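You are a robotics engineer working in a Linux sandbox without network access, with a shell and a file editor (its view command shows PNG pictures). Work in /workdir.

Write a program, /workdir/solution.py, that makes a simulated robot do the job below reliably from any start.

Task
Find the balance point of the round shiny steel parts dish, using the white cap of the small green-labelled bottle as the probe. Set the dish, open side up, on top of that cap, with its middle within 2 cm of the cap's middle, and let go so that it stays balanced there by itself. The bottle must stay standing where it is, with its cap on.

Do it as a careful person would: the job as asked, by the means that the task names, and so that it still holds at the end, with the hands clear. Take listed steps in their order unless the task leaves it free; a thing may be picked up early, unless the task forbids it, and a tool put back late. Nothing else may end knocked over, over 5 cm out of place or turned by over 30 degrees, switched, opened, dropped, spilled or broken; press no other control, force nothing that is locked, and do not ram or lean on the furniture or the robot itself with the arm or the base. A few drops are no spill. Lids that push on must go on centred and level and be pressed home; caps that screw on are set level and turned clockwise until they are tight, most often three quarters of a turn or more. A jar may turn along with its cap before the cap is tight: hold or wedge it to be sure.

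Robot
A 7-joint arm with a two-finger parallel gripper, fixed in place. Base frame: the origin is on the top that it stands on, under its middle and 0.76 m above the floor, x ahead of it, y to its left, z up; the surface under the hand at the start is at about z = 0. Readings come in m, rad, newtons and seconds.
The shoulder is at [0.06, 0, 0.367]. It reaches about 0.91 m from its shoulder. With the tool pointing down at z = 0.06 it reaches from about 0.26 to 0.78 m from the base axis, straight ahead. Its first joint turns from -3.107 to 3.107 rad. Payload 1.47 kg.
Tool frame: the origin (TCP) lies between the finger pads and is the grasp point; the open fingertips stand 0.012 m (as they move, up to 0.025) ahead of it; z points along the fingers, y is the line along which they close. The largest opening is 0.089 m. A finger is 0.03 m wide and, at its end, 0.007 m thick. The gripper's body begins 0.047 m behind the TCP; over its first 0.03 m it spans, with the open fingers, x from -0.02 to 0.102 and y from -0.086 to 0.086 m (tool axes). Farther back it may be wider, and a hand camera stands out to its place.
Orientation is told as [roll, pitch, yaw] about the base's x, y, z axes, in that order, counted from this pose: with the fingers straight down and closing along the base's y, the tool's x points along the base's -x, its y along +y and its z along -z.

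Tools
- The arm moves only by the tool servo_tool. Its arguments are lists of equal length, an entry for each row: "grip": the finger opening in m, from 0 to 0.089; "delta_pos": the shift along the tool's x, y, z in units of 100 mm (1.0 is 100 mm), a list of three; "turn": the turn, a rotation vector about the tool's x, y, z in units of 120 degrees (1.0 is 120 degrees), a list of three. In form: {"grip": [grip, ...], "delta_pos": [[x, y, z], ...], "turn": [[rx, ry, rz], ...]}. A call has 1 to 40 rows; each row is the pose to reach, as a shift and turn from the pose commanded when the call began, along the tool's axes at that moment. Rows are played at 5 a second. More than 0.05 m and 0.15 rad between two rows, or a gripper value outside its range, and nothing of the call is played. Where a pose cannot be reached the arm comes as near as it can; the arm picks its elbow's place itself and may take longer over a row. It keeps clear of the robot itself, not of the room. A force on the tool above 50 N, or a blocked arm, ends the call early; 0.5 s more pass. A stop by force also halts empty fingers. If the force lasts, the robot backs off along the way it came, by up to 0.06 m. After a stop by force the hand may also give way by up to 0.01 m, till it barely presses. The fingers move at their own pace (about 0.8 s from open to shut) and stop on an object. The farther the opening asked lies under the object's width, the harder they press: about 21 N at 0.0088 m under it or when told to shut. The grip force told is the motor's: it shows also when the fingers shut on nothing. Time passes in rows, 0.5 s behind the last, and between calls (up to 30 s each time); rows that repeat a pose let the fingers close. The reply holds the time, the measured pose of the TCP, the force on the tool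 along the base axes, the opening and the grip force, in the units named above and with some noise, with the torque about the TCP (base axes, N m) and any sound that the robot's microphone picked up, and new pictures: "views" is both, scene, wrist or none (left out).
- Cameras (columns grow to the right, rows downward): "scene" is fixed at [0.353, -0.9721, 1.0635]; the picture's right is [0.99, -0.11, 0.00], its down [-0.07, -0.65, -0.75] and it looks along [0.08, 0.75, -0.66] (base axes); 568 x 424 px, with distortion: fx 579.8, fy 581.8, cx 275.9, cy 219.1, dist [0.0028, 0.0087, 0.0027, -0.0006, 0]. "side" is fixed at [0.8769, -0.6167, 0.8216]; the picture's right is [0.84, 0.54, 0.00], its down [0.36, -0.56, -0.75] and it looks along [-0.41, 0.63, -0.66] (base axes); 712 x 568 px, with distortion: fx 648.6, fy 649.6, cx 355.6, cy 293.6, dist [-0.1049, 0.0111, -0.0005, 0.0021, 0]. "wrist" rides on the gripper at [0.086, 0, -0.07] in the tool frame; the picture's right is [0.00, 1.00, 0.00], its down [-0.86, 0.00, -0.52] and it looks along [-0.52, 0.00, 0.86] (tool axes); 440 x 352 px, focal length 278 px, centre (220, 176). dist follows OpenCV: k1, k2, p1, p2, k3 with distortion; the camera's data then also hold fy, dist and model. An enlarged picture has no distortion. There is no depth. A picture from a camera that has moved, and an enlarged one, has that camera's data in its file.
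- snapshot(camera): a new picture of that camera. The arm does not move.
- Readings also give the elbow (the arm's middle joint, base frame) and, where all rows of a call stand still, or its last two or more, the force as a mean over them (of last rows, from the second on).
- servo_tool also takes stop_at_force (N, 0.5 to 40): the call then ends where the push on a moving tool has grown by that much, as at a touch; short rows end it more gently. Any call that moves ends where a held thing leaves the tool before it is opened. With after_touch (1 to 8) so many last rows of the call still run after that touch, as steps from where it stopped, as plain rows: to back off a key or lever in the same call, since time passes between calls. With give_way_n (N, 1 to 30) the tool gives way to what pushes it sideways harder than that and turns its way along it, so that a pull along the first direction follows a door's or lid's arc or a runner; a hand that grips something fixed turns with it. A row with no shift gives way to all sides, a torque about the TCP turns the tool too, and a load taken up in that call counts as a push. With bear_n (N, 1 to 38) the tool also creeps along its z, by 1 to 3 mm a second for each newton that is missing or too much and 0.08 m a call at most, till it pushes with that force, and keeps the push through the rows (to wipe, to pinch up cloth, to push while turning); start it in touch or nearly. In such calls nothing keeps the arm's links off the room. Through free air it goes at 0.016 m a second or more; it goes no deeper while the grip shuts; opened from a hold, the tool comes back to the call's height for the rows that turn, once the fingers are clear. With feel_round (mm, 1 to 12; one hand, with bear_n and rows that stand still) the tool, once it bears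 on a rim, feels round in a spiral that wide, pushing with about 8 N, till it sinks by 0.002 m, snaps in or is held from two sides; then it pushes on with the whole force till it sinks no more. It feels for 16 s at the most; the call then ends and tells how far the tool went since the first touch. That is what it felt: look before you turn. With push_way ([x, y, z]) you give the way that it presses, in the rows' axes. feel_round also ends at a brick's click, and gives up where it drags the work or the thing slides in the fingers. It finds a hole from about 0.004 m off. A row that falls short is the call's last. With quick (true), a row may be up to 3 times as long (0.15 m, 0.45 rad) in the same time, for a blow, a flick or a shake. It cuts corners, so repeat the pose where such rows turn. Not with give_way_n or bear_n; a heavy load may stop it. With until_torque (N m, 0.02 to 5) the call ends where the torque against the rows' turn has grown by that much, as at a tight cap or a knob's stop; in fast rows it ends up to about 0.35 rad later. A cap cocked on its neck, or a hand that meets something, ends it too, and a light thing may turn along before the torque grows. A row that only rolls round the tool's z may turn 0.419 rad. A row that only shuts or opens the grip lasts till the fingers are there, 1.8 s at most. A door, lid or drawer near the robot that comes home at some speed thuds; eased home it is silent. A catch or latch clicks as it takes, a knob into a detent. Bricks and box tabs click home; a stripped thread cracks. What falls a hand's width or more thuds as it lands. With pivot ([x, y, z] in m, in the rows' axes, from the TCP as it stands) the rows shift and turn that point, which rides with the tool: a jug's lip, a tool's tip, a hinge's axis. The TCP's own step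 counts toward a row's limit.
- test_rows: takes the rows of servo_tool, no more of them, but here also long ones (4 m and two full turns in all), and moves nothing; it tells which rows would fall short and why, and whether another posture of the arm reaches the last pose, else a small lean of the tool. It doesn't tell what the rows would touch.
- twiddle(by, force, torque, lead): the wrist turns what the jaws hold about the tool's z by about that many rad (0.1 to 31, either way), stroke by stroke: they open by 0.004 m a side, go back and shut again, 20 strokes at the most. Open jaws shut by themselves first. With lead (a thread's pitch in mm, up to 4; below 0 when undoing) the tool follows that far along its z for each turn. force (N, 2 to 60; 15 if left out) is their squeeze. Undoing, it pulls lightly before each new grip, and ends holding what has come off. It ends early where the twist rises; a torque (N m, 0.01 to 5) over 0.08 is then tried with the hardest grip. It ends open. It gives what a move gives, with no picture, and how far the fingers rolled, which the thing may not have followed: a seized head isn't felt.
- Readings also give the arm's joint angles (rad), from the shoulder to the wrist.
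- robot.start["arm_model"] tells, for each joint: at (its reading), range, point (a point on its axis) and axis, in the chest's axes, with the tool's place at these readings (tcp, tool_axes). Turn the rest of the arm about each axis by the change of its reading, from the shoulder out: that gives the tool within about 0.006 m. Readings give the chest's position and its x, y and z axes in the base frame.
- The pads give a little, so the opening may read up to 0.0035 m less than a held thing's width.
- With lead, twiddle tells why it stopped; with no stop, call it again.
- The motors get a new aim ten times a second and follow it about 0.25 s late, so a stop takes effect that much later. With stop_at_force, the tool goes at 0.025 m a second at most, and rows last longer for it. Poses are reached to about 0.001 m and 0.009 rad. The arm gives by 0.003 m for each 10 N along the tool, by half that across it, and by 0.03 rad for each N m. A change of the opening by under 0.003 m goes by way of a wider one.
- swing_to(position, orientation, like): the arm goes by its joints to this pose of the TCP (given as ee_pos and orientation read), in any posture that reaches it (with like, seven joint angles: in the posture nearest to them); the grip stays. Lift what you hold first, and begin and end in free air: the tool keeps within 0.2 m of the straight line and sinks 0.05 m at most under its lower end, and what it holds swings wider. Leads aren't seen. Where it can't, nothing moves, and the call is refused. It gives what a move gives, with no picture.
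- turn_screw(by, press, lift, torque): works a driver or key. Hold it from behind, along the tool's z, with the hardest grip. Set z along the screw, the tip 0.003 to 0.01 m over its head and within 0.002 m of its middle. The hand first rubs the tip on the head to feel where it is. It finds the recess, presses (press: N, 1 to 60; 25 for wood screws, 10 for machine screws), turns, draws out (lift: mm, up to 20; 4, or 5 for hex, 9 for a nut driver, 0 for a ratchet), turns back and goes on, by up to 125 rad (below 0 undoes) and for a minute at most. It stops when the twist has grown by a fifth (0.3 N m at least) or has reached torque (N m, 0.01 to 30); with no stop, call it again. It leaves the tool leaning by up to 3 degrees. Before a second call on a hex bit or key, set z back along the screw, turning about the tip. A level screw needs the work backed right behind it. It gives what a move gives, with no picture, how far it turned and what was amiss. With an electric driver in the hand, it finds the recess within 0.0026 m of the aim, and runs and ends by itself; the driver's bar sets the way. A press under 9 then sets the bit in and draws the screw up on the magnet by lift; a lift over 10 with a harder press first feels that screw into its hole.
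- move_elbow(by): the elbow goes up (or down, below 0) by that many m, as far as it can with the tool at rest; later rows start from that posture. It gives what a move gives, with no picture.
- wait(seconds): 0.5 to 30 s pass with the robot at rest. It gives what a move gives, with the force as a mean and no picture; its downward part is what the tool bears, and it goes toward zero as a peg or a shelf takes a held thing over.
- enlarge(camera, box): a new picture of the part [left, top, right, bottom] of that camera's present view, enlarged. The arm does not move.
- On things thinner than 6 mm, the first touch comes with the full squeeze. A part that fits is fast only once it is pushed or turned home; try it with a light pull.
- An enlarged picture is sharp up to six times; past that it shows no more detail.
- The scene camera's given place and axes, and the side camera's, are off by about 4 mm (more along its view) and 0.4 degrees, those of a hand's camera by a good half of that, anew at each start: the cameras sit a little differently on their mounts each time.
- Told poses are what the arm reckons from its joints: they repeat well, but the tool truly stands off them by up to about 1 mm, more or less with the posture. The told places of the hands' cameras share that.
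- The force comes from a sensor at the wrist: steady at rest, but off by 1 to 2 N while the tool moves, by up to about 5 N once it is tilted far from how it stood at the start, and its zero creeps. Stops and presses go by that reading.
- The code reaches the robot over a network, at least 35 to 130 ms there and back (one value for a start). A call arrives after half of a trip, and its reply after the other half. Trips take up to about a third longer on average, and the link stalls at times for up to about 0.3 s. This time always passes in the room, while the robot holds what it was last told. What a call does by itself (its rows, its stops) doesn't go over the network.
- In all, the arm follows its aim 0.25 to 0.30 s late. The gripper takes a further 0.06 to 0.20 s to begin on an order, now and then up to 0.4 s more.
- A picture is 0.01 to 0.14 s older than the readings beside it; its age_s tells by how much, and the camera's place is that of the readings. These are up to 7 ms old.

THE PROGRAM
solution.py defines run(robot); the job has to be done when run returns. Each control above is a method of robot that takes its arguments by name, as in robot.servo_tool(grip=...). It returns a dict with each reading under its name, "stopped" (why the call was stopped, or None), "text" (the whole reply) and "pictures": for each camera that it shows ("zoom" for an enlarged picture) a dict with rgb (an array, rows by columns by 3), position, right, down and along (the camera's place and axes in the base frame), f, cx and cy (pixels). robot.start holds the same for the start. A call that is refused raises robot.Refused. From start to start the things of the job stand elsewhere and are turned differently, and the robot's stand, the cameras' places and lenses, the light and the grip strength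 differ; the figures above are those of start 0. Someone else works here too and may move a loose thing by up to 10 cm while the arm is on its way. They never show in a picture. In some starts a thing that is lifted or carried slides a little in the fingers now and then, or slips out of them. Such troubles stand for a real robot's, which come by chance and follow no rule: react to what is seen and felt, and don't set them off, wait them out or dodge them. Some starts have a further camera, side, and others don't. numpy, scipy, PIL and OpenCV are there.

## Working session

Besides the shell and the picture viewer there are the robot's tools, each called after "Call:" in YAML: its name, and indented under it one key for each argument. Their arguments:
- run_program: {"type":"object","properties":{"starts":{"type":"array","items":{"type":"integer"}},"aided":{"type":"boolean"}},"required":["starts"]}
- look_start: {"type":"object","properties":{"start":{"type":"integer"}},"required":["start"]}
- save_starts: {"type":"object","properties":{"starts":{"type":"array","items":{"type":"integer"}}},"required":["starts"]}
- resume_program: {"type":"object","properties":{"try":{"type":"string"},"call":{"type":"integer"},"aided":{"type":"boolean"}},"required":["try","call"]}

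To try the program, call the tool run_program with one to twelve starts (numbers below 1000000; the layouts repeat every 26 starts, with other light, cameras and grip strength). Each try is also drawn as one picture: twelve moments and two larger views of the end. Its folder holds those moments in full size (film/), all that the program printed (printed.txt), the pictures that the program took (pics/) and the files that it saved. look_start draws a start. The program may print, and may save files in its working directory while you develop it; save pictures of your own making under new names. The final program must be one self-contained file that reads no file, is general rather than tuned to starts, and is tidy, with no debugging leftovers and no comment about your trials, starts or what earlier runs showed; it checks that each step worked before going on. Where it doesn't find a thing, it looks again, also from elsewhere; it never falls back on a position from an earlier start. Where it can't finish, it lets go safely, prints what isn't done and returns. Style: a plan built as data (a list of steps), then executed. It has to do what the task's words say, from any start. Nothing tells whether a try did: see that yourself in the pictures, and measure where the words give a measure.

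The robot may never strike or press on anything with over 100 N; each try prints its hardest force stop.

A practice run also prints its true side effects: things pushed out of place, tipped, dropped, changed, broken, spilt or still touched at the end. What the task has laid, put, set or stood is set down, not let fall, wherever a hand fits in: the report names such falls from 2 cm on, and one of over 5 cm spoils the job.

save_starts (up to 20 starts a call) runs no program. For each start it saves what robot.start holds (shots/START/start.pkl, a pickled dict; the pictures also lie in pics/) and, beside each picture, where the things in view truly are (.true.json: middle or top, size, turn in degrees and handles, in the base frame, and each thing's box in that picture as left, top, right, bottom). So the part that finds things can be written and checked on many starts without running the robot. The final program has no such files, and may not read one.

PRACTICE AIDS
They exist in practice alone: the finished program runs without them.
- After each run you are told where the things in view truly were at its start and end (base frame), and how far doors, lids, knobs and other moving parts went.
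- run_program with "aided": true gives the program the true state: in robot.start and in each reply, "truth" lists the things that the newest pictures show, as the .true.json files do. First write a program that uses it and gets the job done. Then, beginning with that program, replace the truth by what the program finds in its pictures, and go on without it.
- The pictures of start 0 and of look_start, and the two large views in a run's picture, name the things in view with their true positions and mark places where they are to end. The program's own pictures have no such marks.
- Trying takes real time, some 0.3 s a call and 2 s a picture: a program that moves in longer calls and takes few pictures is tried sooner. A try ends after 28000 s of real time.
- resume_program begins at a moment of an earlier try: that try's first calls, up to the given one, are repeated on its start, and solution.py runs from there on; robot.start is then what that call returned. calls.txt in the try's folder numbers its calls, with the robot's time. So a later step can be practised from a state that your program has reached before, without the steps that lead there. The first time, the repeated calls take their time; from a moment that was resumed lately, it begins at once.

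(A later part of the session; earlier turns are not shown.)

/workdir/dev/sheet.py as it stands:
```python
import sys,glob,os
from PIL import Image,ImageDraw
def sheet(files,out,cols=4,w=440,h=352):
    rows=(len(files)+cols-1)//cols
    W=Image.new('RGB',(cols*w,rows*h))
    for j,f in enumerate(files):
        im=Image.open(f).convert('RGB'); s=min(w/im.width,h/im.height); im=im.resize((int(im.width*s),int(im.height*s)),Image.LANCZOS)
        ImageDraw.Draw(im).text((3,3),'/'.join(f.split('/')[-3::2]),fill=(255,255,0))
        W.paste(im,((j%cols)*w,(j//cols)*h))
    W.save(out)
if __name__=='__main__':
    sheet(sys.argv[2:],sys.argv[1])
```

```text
-0.5 would fall short: row 3, 4, 5 (row 3: joint 4 at its end (1 is at the shoulder); short by 0.021 m and 0.087 rad; another posture of the arm reaches the last pose)
-1.0 every row is in reach
over move [ 0.2681 -0.0064  0.182 ] -> [0.2685, -0.0063, 0.1815] [0.351, 0.007, -2.568] [0.9, -0.4, -3.9] [0.19, 0.22, -0.02] 0.0061 27.8 None [1.112, -1.492, -1.065, 3.142, -1.37, 1.669, 0.534]
   t 24.2
    steel [0.308, -0.066, 0.16] 1 -57.0
    flux  [0.307, -0.067, 0.059] 0 49.0
near move [ 0.2675 -0.0073  0.1705] -> [0.2668, -0.0071, 0.1713] [0.356, 0.0, -2.567] [0.7, -0.2, -4.0] [0.16, 0.2, -0.02] 0.0061 27.5 None [1.098, -1.464, -1.117, 3.156, -1.422, 1.642, 0.543]
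   t 25.6
    steel [0.306, -0.068, 0.15] 0 -57.0
    flux  [0.307, -0.067, 0.059] 0 49.0
[0.64, -0.23, -4.02]
touch move [ 0.2675 -0.0073  0.1585] -> [0.268, -0.0071, 0.1641] [0.351, -0.009, -2.576] [0.7, -0.2, -4.1] [0.15, 0.19, -0.03] 0.0061 27.7 stopped in row 9: the force on the tool changed by as much as was asked; the commanded pose now lies on the row's line, as far along as the tool got [1.117, -1.428, -1.162, 3.145, -1.456, 1.621, 0.567]
   t 29.6
    steel [0.307, -0.068, 0.143] 0 -58.0
    flux  [0.307, -0.067, 0.059] 0 49.0
[0.83, -0.12, -4.06]
loosen move [ 0.268  -0.0071  0.1641] -> [0.2675, -0.0075, 0.1641] [0.349, -0.005, -2.574] [0.6, -0.1, -1.3] [-0.05, 0.04, -0.02] 0.014 0.0 None [1.101, -1.435, -1.162, 3.152, -1.459, 1.62, 0.557]
   t 32.7
    steel [0.306, -0.068, 0.142] 0 -58.0
    flux  [0.307, -0.067, 0.059] 0 49.0
open move [ 0.268  -0.0071  0.1641] -> [0.2678, -0.0071, 0.164] [0.349, -0.005, -2.574] [0.6, -0.3, -1.2] [-0.01, 0.06, -0.01] 0.0349 0.1 None [1.105, -1.433, -1.164, 3.15, -1.459, 1.618, 0.56]
   t 34.1
    steel [0.306, -0.068, 0.142] 0 -58.0
    flux  [0.307, -0.067, 0.059] 0 49.0
away move [0.2574 0.0106 0.2204] -> [0.2577, 0.0111, 0.2203] [0.351, -0.012, -2.575] [0.9, -0.4, -1.2] [0.0, 0.1, -0.02] 0.0349 0.2 None [1.265, -1.475, -0.824, 3.067, -1.096, 1.744, 0.623]
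   t 36.3
    steel [0.306, -0.068, 0.142] 0 -58.0
    flux  [0.307, -0.067, 0.059] 0 49.0
final move [0.2574 0.0106 0.3004] -> [0.2571, 0.0109, 0.3009] [0.351, -0.012, -2.575] [0.6, -0.3, -1.4] [-0.03, 0.05, -0.02] 0.0349 0.1 None [1.377, -1.443, -0.567, 2.869, -0.846, 1.892, 0.602]
   t 37.7
    steel [0.306, -0.068, 0.142] 0 -58.0
    flux  [0.307, -0.067, 0.059] 0 49.0

start 19: the program ran to its end; ended at 35 s after 21 calls; force stops 0; side effects: none; picture: runs/006_start19/film.png
truly, at the start (base frame, m): steel parts dish middle [0.8, 0.015, 0.021], turned 0.0 degrees; lid middle [0.642, 0.07, 0.114], turned -110.0 degrees
truly, at the end (base frame, m): steel parts dish middle [0.642, 0.07, 0.142], turned -34.0 degrees; lid middle [0.642, 0.07, 0.114], turned -110.0 degrees; flux cleaner bottle middle [0.642, 0.07, 0.059], turned -110.0 degrees; lid middle [0.55, -0.29, 0.21], turned 10.0 degrees; screen heating plate plug middle [0.42, -0.172, 0.012], turned 0.0 degrees; water bottle middle [0.55, -0.29, 0.107], turned 10.0 degrees; vacuum laminator plug middle [0.745, -0.175, 0.012], turned 0.0 degrees
truly, parts that move: spray pump slides from 0 (shut) to 6 (open) mm: -0 at the start, -0 to -0 on the way, -0 at the end; dock switch turns from -12 (shut) to 12 (open) degrees: -12 at the start, -12 to -12 on the way, -12 at the end
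x  [0.642, 0.07, 0.059] 0 -110.0
0 every row is in reach
look move [0.68  0.05  0.202] -> [0.6803, 0.0506, 0.2016] [0.351, 0.001, -1.571] [-0.5, 0.0, -2.9] [0.01, 0.13, 0.0] 0.0052 26.8 None [0.344, 0.476, -0.267, 1.932, 0.204, 0.405, -1.618]
   t 19.0
    steel [0.752, 0.05, 0.18] 1 -34.0
    flux  [0.642, 0.07, 0.059] 0 -110.0
0 every row is in reach
over move [0.57  0.07  0.182] -> [0.57, 0.0703, 0.1808] [0.351, 0.001, -1.571] [-0.3, 0.3, -3.1] [-0.05, 0.16, -0.02] 0.0052 27.1 None [0.494, 0.239, -0.333, 2.375, 0.087, 0.195, -1.47]
   t 21.1
    steel [0.642, 0.07, 0.159] 1 -34.0
    flux  [0.642, 0.07, 0.059] 0 -110.0
near move [0.57   0.0703 0.1708] -> [0.57, 0.0704, 0.1715] [0.351, 0.001, -1.571] [-0.3, 0.3, -3.1] [-0.04, 0.15, -0.01] 0.0052 27.1 None [0.476, 0.265, -0.312, 2.375, 0.105, 0.169, -1.482]
   t 22.5
    steel [0.642, 0.07, 0.15] 1 -34.0
    flux  [0.642, 0.07, 0.059] 0 -110.0
[-0.43, 0.17, -3.09]
touch move [0.57   0.0703 0.1588] -> [0.5701, 0.0699, 0.1638] [0.351, 0.001, -1.571] [-0.4, 0.5, -2.3] [-0.04, 0.11, -0.01] 0.0048 27.4 stopped in row 11: the force on the tool changed by as much as was asked; the commanded pose now lies on the row's line, as far along as the tool got [0.457, 0.286, -0.291, 2.377, 0.12, 0.145, -1.494]
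   t 26.7
    steel [0.642, 0.07, 0.142] 0 -34.0
    flux  [0.642, 0.07, 0.059] 0 -110.0
[-0.5, 0.52, -2.57]
loosen move [0.5701 0.0699 0.1638] -> [0.5703, 0.0699, 0.1639] [0.351, -0.007, -1.571] [-0.4, 0.5, 0.0] [-0.07, -0.06, -0.03] 0.014 0.0 None [0.478, 0.288, -0.312, 2.375, 0.101, 0.148, -1.477]
   t 30.1
    steel [0.642, 0.07, 0.142] 0 -34.0
    flux  [0.642, 0.07, 0.059] 0 -110.0
open move [0.5701 0.0699 0.1638] -> [0.5703, 0.0698, 0.1639] [0.351, 0.002, -1.571] [-0.5, 0.3, -0.1] [-0.03, -0.09, -0.02] 0.0348 0.0 None [0.457, 0.286, -0.291, 2.375, 0.12, 0.147, -1.494]
   t 31.5
    steel [0.642, 0.07, 0.142] 0 -34.0
    flux  [0.642, 0.07, 0.059] 0 -110.0
away move [0.5495 0.0698 0.2201] -> [0.5487, 0.0694, 0.22] [0.351, 0.002, -1.571] [-0.8, 0.3, -0.3] [-0.04, -0.13, -0.02] 0.0348 0.1 None [0.552, 0.075, -0.403, 2.436, -0.077, 0.29, -1.346]
   t 33.5
    steel [0.642, 0.07, 0.142] 0 -34.0
    flux  [0.642, 0.07, 0.059] 0 -110.0
final move [0.5495 0.0698 0.3001] -> [0.5504, 0.0694, 0.3006] [0.351, 0.002, -1.571] [-0.7, 0.1, -0.2] [-0.01, -0.11, -0.01] 0.0348 0.0 None [0.548, -0.098, -0.393, 2.346, -0.168, 0.545, -1.292]
   t 35.0
    steel [0.642, 0.07, 0.142] 0 -34.0
    flux  [0.642, 0.07, 0.059] 0 -110.0

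start 20: the program ran to its end; ended at 37 s after 21 calls; force stops 0; side effects: none; picture: runs/006_start20/film.png
truly, at the start (base frame, m): steel parts dish middle [0.75, 0.015, 0.021], turned 0.0 degrees; lid middle [0.604, 0.078, 0.114], turned -30.0 degrees; lid middle [0.5, -0.29, 0.21], turned 10.0 degrees; water bottle middle [0.5, -0.29, 0.107], turned 10.0 degrees; screen heating plate plug middle [0.37, -0.172, 0.012], turned 0.0 degrees; screen heating plate cord middle [0.368, -0.266, 0.012]; flux cleaner bottle middle [0.604, 0.078, 0.059], turned -30.0 degrees; dock switch middle [0.302, -0.281, 0.023], turned to -12.0 degrees (shut -12.0, open 12.0); battery charging dock plug middle [0.23, -0.172, 0.012], turned 0.0 degrees; vacuum laminator plug middle [0.695, -0.175, 0.012], turned 0.0 degrees; battery charging dock cord middle [0.231, -0.227, 0.016]; screw tub middle [0.619, -0.289, 0.016], turned 0.0 degrees; spray pump middle [0.773, -0.315, 0.164], slid to -0.0 (shut 0.0, open 0.006); battery charging dock middle [0.235, -0.28, 0.01], turned 0.0 degrees; vacuum laminator cord middle [0.683, -0.289, 0.01]; screen heating plate middle [0.3, -0.405, 0.038], turned 0.0 degrees
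truly, at the end (base frame, m): steel parts dish middle [0.604, 0.079, 0.142], turned -38.0 degrees; lid middle [0.604, 0.078, 0.114], turned -30.0 degrees; flux cleaner bottle middle [0.604, 0.078, 0.059], turned -30.0 degrees; lid middle [0.5, -0.29, 0.21], turned 10.0 degrees; screen heating plate plug middle [0.37, -0.172, 0.012], turned 0.0 degrees; vacuum laminator plug middle [0.695, -0.175, 0.012], turned 0.0 degrees; water bottle middle [0.5, -0.29, 0.107], turned 10.0 degrees
truly, parts that move: dock switch turns from -12 (shut) to 12 (open) degrees: -12 at the start, -12 to -12 on the way, -12 at the end; spray pump slides from 0 (shut) to 6 (open) mm: -0 at the start, -0 to -0 on the way, -0 at the end
x  [0.604, 0.078, 0.059] 0 -30.0
0 every row is in reach
look move [0.642 0.058 0.202] -> [0.6424, 0.0584, 0.2025] [0.354, 0.005, -1.572] [0.4, 0.4, -2.6] [-0.04, 0.28, -0.01] 0.0045 19.8 None [0.229, 0.36, -0.126, 2.096, 0.021, 0.337, -1.468]
   t 21.4
    steel [0.715, 0.057, 0.18] 1 -36.0
    flux  [0.604, 0.078, 0.059] 0 -30.0
0 every row is in reach
over move [0.532 0.078 0.182] -> [0.5314, 0.0782, 0.182] [0.349, -0.004, -1.569] [0.1, -0.3, -2.5] [0.02, 0.22, 0.01] 0.0032 18.1 None [0.38, 0.133, -0.22, 2.503, -0.183, 0.169, -1.229]
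   t 23.6
    steel [0.605, 0.078, 0.156] 1 -38.0
    flux  [0.604, 0.078, 0.059] 0 -30.0
near move [0.5304 0.0782 0.175 ] -> [0.5307, 0.0772, 0.1746] [0.349, -0.004, -1.571] [0.2, -0.1, -2.4] [0.01, 0.27, 0.0] 0.0032 18.5 None [0.377, 0.152, -0.22, 2.51, -0.185, 0.143, -1.229]
   t 24.9
    steel [0.604, 0.077, 0.149] 1 -38.0
    flux  [0.604, 0.078, 0.059] 0 -30.0
[0.11, 0.07, -2.34]
touch move [0.5304 0.0782 0.163 ] -> [0.5303, 0.0782, 0.1681] [0.351, 0.002, -1.571] [-0.2, -0.1, -1.7] [-0.01, 0.18, -0.01] 0.0029 18.0 stopped in row 10: the force on the tool changed by as much as was asked; the commanded pose now lies on the row's line, as far along as the tool got [0.368, 0.171, -0.208, 2.513, -0.173, 0.117, -1.232]
   t 29.2
    steel [0.604, 0.078, 0.143] 2 -38.0
    flux  [0.604, 0.078, 0.059] 0 -30.0
[0.05, -0.1, -1.87]
loosen move [0.5303 0.0782 0.1681] -> [0.5303, 0.0782, 0.1681] [0.351, 0.004, -1.571] [0.1, 0.0, 0.3] [0.0, 0.03, 0.0] 0.0141 0.0 None [0.368, 0.171, -0.208, 2.513, -0.173, 0.117, -1.234]
   t 32.5
    steel [0.604, 0.079, 0.142] 0 -38.0
    flux  [0.604, 0.078, 0.059] 0 -30.0
open move [0.5303 0.0782 0.1681] -> [0.5303, 0.0782, 0.1681] [0.351, 0.004, -1.571] [-0.1, 0.0, 0.1] [0.0, -0.01, 0.0] 0.0347 0.0 None [0.368, 0.171, -0.208, 2.513, -0.173, 0.117, -1.234]
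   t 33.9
    steel [0.604, 0.079, 0.142] 0 -38.0
    flux  [0.604, 0.078, 0.059] 0 -30.0
away move [0.5097 0.0781 0.2244] -> [0.5101, 0.078, 0.2245] [0.351, 0.004, -1.571] [0.1, 0.2, 0.2] [-0.04, 0.02, -0.02] 0.0347 0.0 None [0.38, -0.051, -0.215, 2.559, -0.227, 0.293, -1.199]
   t 36.2
    steel [0.604, 0.079, 0.142] 0 -38.0
    flux  [0.604, 0.078, 0.059] 0 -30.0
final move [0.5097 0.0781 0.3044] -> [0.5098, 0.0788, 0.3041] [0.351, -0.001, -1.571] [0.4, 0.2, 0.0] [-0.05, 0.06, -0.01] 0.0347 0.0 None [0.387, -0.229, -0.195, 2.468, -0.209, 0.562, -1.223]
   t 37.4
    steel [0.604, 0.079, 0.142] 0 -38.0
    flux  [0.604, 0.078, 0.059] 0 -30.0

start 22: the program ran to its end; ended at 36 s after 21 calls; force stops 0; side effects: none; picture: runs/006_start22/film.png
truly, at the start (base frame, m): steel parts dish middle [0.75, 0.015, 0.021], turned 0.0 degrees; lid middle [0.381, 0.129, 0.114], turned 4.0 degrees; flux cleaner bottle middle [0.381, 0.129, 0.059], turned 4.0 degrees; lid middle [0.5, -0.29, 0.21], turned 10.0 degrees; screen heating plate plug middle [0.37, -0.172, 0.012], turned 0.0 degrees
truly, at the end (base frame, m): steel parts dish middle [0.381, 0.13, 0.142], turned 0.0 degrees; lid middle [0.381, 0.129, 0.114], turned 4.0 degrees; flux cleaner bottle middle [0.381, 0.129, 0.059], turned 4.0 degrees; battery charging dock plug middle [0.23, -0.172, 0.012], turned 0.0 degrees; screen heating plate plug middle [0.37, -0.172, 0.012], turned 0.0 degrees
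truly, parts that move: spray pump slides from 0 (shut) to 6 (open) mm: -0 at the start, -0 to -0 on the way, -0 at the end; dock switch turns from -12 (shut) to 12 (open) degrees: -12 at the start, -12 to -12 on the way, -12 at the end
749, 0.015, 0.18] 1 0.0
    flux  [0.381, 0.129, 0.059] 0 4.0
0 every row is in reach
look move [0.419 0.109 0.202] -> [0.4193, 0.1083, 0.2001] [0.349, -0.004, -1.571] [0.2, 0.1, -3.0] [-0.02, 0.24, -0.01] 0.006 22.0 None [0.463, -0.232, -0.215, 2.815, -0.572, 0.251, -0.792]
   t 20.0
    steel [0.491, 0.108, 0.178] 1 0.0
    flux  [0.381, 0.129, 0.059] 0 4.0
0 every row is in reach
over move [0.309 0.129 0.182] -> [0.309, 0.1287, 0.1819] [0.349, -0.004, -1.571] [0.1, -0.1, -2.7] [0.0, 0.23, 0.0] 0.006 21.6 None [0.511, -0.56, -0.04, 3.117, -0.6, 0.325, -0.553]
   t 22.2
    steel [0.381, 0.129, 0.16] 1 0.0
    flux  [0.381, 0.129, 0.059] 0 4.0
near move [0.309  0.1287 0.1709] -> [0.309, 0.1293, 0.1711] [0.353, 0.005, -1.571] [0.0, 0.1, -2.9] [-0.03, 0.22, -0.02] 0.006 22.3 None [0.443, -0.494, 0.002, 3.122, -0.653, 0.239, -0.51]
   t 23.7
    steel [0.381, 0.13, 0.15] 1 0.0
    flux  [0.381, 0.129, 0.059] 0 4.0
[-0.2, 0.05, -2.86]
touch move [0.309  0.1287 0.1589] -> [0.3092, 0.1293, 0.1635] [0.356, 0.005, -1.57] [-0.4, -0.1, -1.5] [-0.02, 0.09, 0.0] 0.006 21.7 stopped in row 10: the force on the tool changed by as much as was asked; the commanded pose now lies on the row's line, as far along as the tool got [0.372, -0.443, 0.059, 3.121, -0.705, 0.18, -0.463]
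   t 27.8
    steel [0.381, 0.129, 0.143] 0 0.0
    flux  [0.381, 0.129, 0.059] 0 4.0
[-0.3, 0.11, -2.19]
loosen move [0.3092 0.1293 0.1635] -> [0.3092, 0.1294, 0.1635] [0.355, -0.003, -1.571] [-0.2, 0.1, -0.1] [-0.02, -0.04, -0.01] 0.014 0.0 None [0.379, -0.443, 0.063, 3.115, -0.702, 0.192, -0.461]
   t 31.1
    steel [0.381, 0.13, 0.142] 0 0.0
    flux  [0.381, 0.129, 0.059] 0 4.0
open move [0.3092 0.1293 0.1635] -> [0.3093, 0.1286, 0.1638] [0.354, 0.005, -1.571] [-0.2, -0.1, -0.1] [0.0, -0.03, -0.01] 0.0347 0.0 None [0.377, -0.445, 0.052, 3.121, -0.702, 0.182, -0.469]
   t 32.5
    steel [0.381, 0.13, 0.142] 0 0.0
    flux  [0.381, 0.129, 0.059] 0 4.0
away move [0.2883 0.129  0.2197] -> [0.2889, 0.1289, 0.2193] [0.354, 0.005, -1.571] [-0.2, -0.1, 0.0] [0.0, -0.04, -0.01] 0.0347 0.0 None [0.675, -0.88, -0.094, 3.142, -0.464, 0.628, -0.621]
   t 34.6
    steel [0.381, 0.13, 0.142] 0 0.0
    flux  [0.381, 0.129, 0.059] 0 4.0
final move [0.2883 0.129  0.2997] -> [0.2875, 0.1288, 0.3001] [0.358, 0.007, -1.567] [-0.2, 0.3, -0.1] [-0.06, -0.03, -0.04] 0.0347 0.0 None [0.759, -1.072, -0.086, 2.978, -0.361, 0.981, -0.702]
   t 36.1
    steel [0.381, 0.13, 0.142] 0 0.0
    flux  [0.381, 0.129, 0.059] 0 4.0
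```

```bash
cd /workdir; cat > dev/lg.py <<'E'
import pickle,sys,numpy as np
for d in sys.argv[1:]:
    print(d)
    for r in pickle.load(open(d+'/log.pkl','rb')):
        if 'ee_pos' not in r: continue
        t=[x for x in r.get('truth',[]) if x['name']=='steel parts dish']
        print(' ',r.get('tag'),r['time_s'],r['ee_pos'],r['grip_width'],r['finger_force'],r['contact_force'][2],[(x['centre'],x['tilt'],x['yaw']) for x in t],[k for k in r if k in('sound','sounds','heard')])
E
python3 dev/lg.py runs/006_start20 runs/006_start12 | head -24; python3 - <<'E'
import pickle
L=pickle.load(open('/workdir/runs/006_start14/log.pkl','rb'))
print(L[-2]['text']); print(L[-2].keys())
E
cd runs; python3 ../dev/sheet.py /tmp/a.png $(for s in 7 18 20; do ls 006_start$s/pics/*wrist.png | sed -n '2p;3p;4p;8p;9p;10p;12p;15p'; done | head -24)
```

```text
runs/006_start20
  start 0.0 [0.451, -0.105, 0.3341] 0.0888 0.0 0.0 [([0.75, 0.015, 0.021], 0, 0.0)] []
  None 1.2 [0.4511, -0.105, 0.4003] 0.0888 0.1 0.2 [([0.75, 0.015, 0.021], 0, 0.0)] []
  survey 6.8 [0.5201, 0.1589, 0.4599] 0.0888 0.1 0.5 [([0.75, 0.015, 0.021], 0, 0.0)] []
  high 9.5 [0.6695, -0.0271, 0.1913] 0.0344 0.1 0.2 [([0.75, 0.015, 0.021], 0, 0.0)] []
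  hover 10.9 [0.6726, -0.0364, 0.0979] 0.0344 0.0 -0.1 [([0.75, 0.015, 0.021], 0, 0.0)] []
  astride 14.2 [0.6907, -0.0256, 0.0427] 0.0344 0.0 0.3 [([0.75, 0.015, 0.021], 0, 0.0)] []
  pinch 15.6 [0.6908, -0.0254, 0.0427] 0.0045 20.1 0.1 [([0.75, 0.014, 0.021], 0, -1.0)] []
  lift 17.0 [0.6906, -0.0262, 0.0714] 0.0045 19.1 -2.5 [([0.75, 0.013, 0.048], 2, -1.0)] []
  rise 19.3 [0.6901, -0.0259, 0.2019] 0.0045 19.7 -2.7 [([0.75, 0.013, 0.179], 1, -2.0)] []
  look 21.4 [0.6424, 0.0584, 0.2025] 0.0045 19.8 -2.6 [([0.715, 0.057, 0.18], 1, -36.0)] []
  over 23.6 [0.5314, 0.0782, 0.182] 0.0032 18.1 -2.5 [([0.605, 0.078, 0.156], 1, -38.0)] []
  near 24.9 [0.5307, 0.0772, 0.1746] 0.0032 18.5 -2.4 [([0.604, 0.077, 0.149], 1, -38.0)] []
  touch 29.2 [0.5303, 0.0782, 0.1681] 0.0029 18.0 -1.7 [([0.604, 0.078, 0.143], 2, -38.0)] []
  loosen 32.5 [0.5303, 0.0782, 0.1681] 0.0141 0.0 0.3 [([0.604, 0.079, 0.142], 0, -38.0)] []
  open 33.9 [0.5303, 0.0782, 0.1681] 0.0347 0.0 0.1 [([0.604, 0.079, 0.142], 0, -38.0)] []
  away 36.2 [0.5101, 0.078, 0.2245] 0.0347 0.0 0.2 [([0.604, 0.079, 0.142], 0, -38.0)] []
  final 37.4 [0.5098, 0.0788, 0.3041] 0.0347 0.0 0.0 [([0.604, 0.079, 0.142], 0, -38.0)] []
runs/006_start12
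  start 0.0 [0.4583, -0.0656, 0.3461] 0.0887 0.1 0.0 [([0.85, 0.015, 0.021], 0, 0.0)] []
  None 1.2 [0.458, -0.0656, 0.3998] 0.0887 0.0 0.0 [([0.85, 0.015, 0.021], 0, 0.0)] []
  survey 6.8 [0.5205, 0.159, 0.4598] 0.0887 0.1 0.0 [([0.85, 0.015, 0.021], 0, 0.0)] []
  high 9.6 [0.7579, 0.0143, 0.1922] 0.0352 0.1 -0.3 [([0.85, 0.015, 0.021], 0, 0.0)] []
  hover 11.0 [0.7572, 0.0156, 0.0985] 0.0352 0.1 -0.1 [([0.841, 0.082, 0.021], 0, 0.0)] []
time_s: 17.1
ee_pos: [0.778, 0.015, 0.1913]
orientation: [0.356, 0.0, -1.565]
contact_force: [0.2, 0.3, 0.0]
torque: [-0.07, 0.03, -0.03]
grip_width: 0.0
finger_force: 21.7
joint angles: [0.133, 0.773, -0.143, 1.449, 0.157, 0.572, -1.644]
elbow: [0.3011, 0.025, 0.5401]
joints allow a turn about the tool's z of: [5.061, -1.92]
chest position: [0.0002, 0.0001, 0.3669]
chest axes: [[1.0, 0.0, 0.0], [0.0, 1.0, 0.0], [0.0, 0.0, 1.0]]
stopped in row 8: the held thing left the tool; the commanded pose is now the measured one
dict_keys(['stopped', 'text', 'time_s', 'ee_pos', 'orientation', 'contact_force', 'torque', 'grip_width', 'finger_force', 'joint angles', 'elbow', "joints allow a turn about the tool's z of", 'chest position', 'chest axes', 'stopped in row 8', 'truth', 'pictures', 'tag'])
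```

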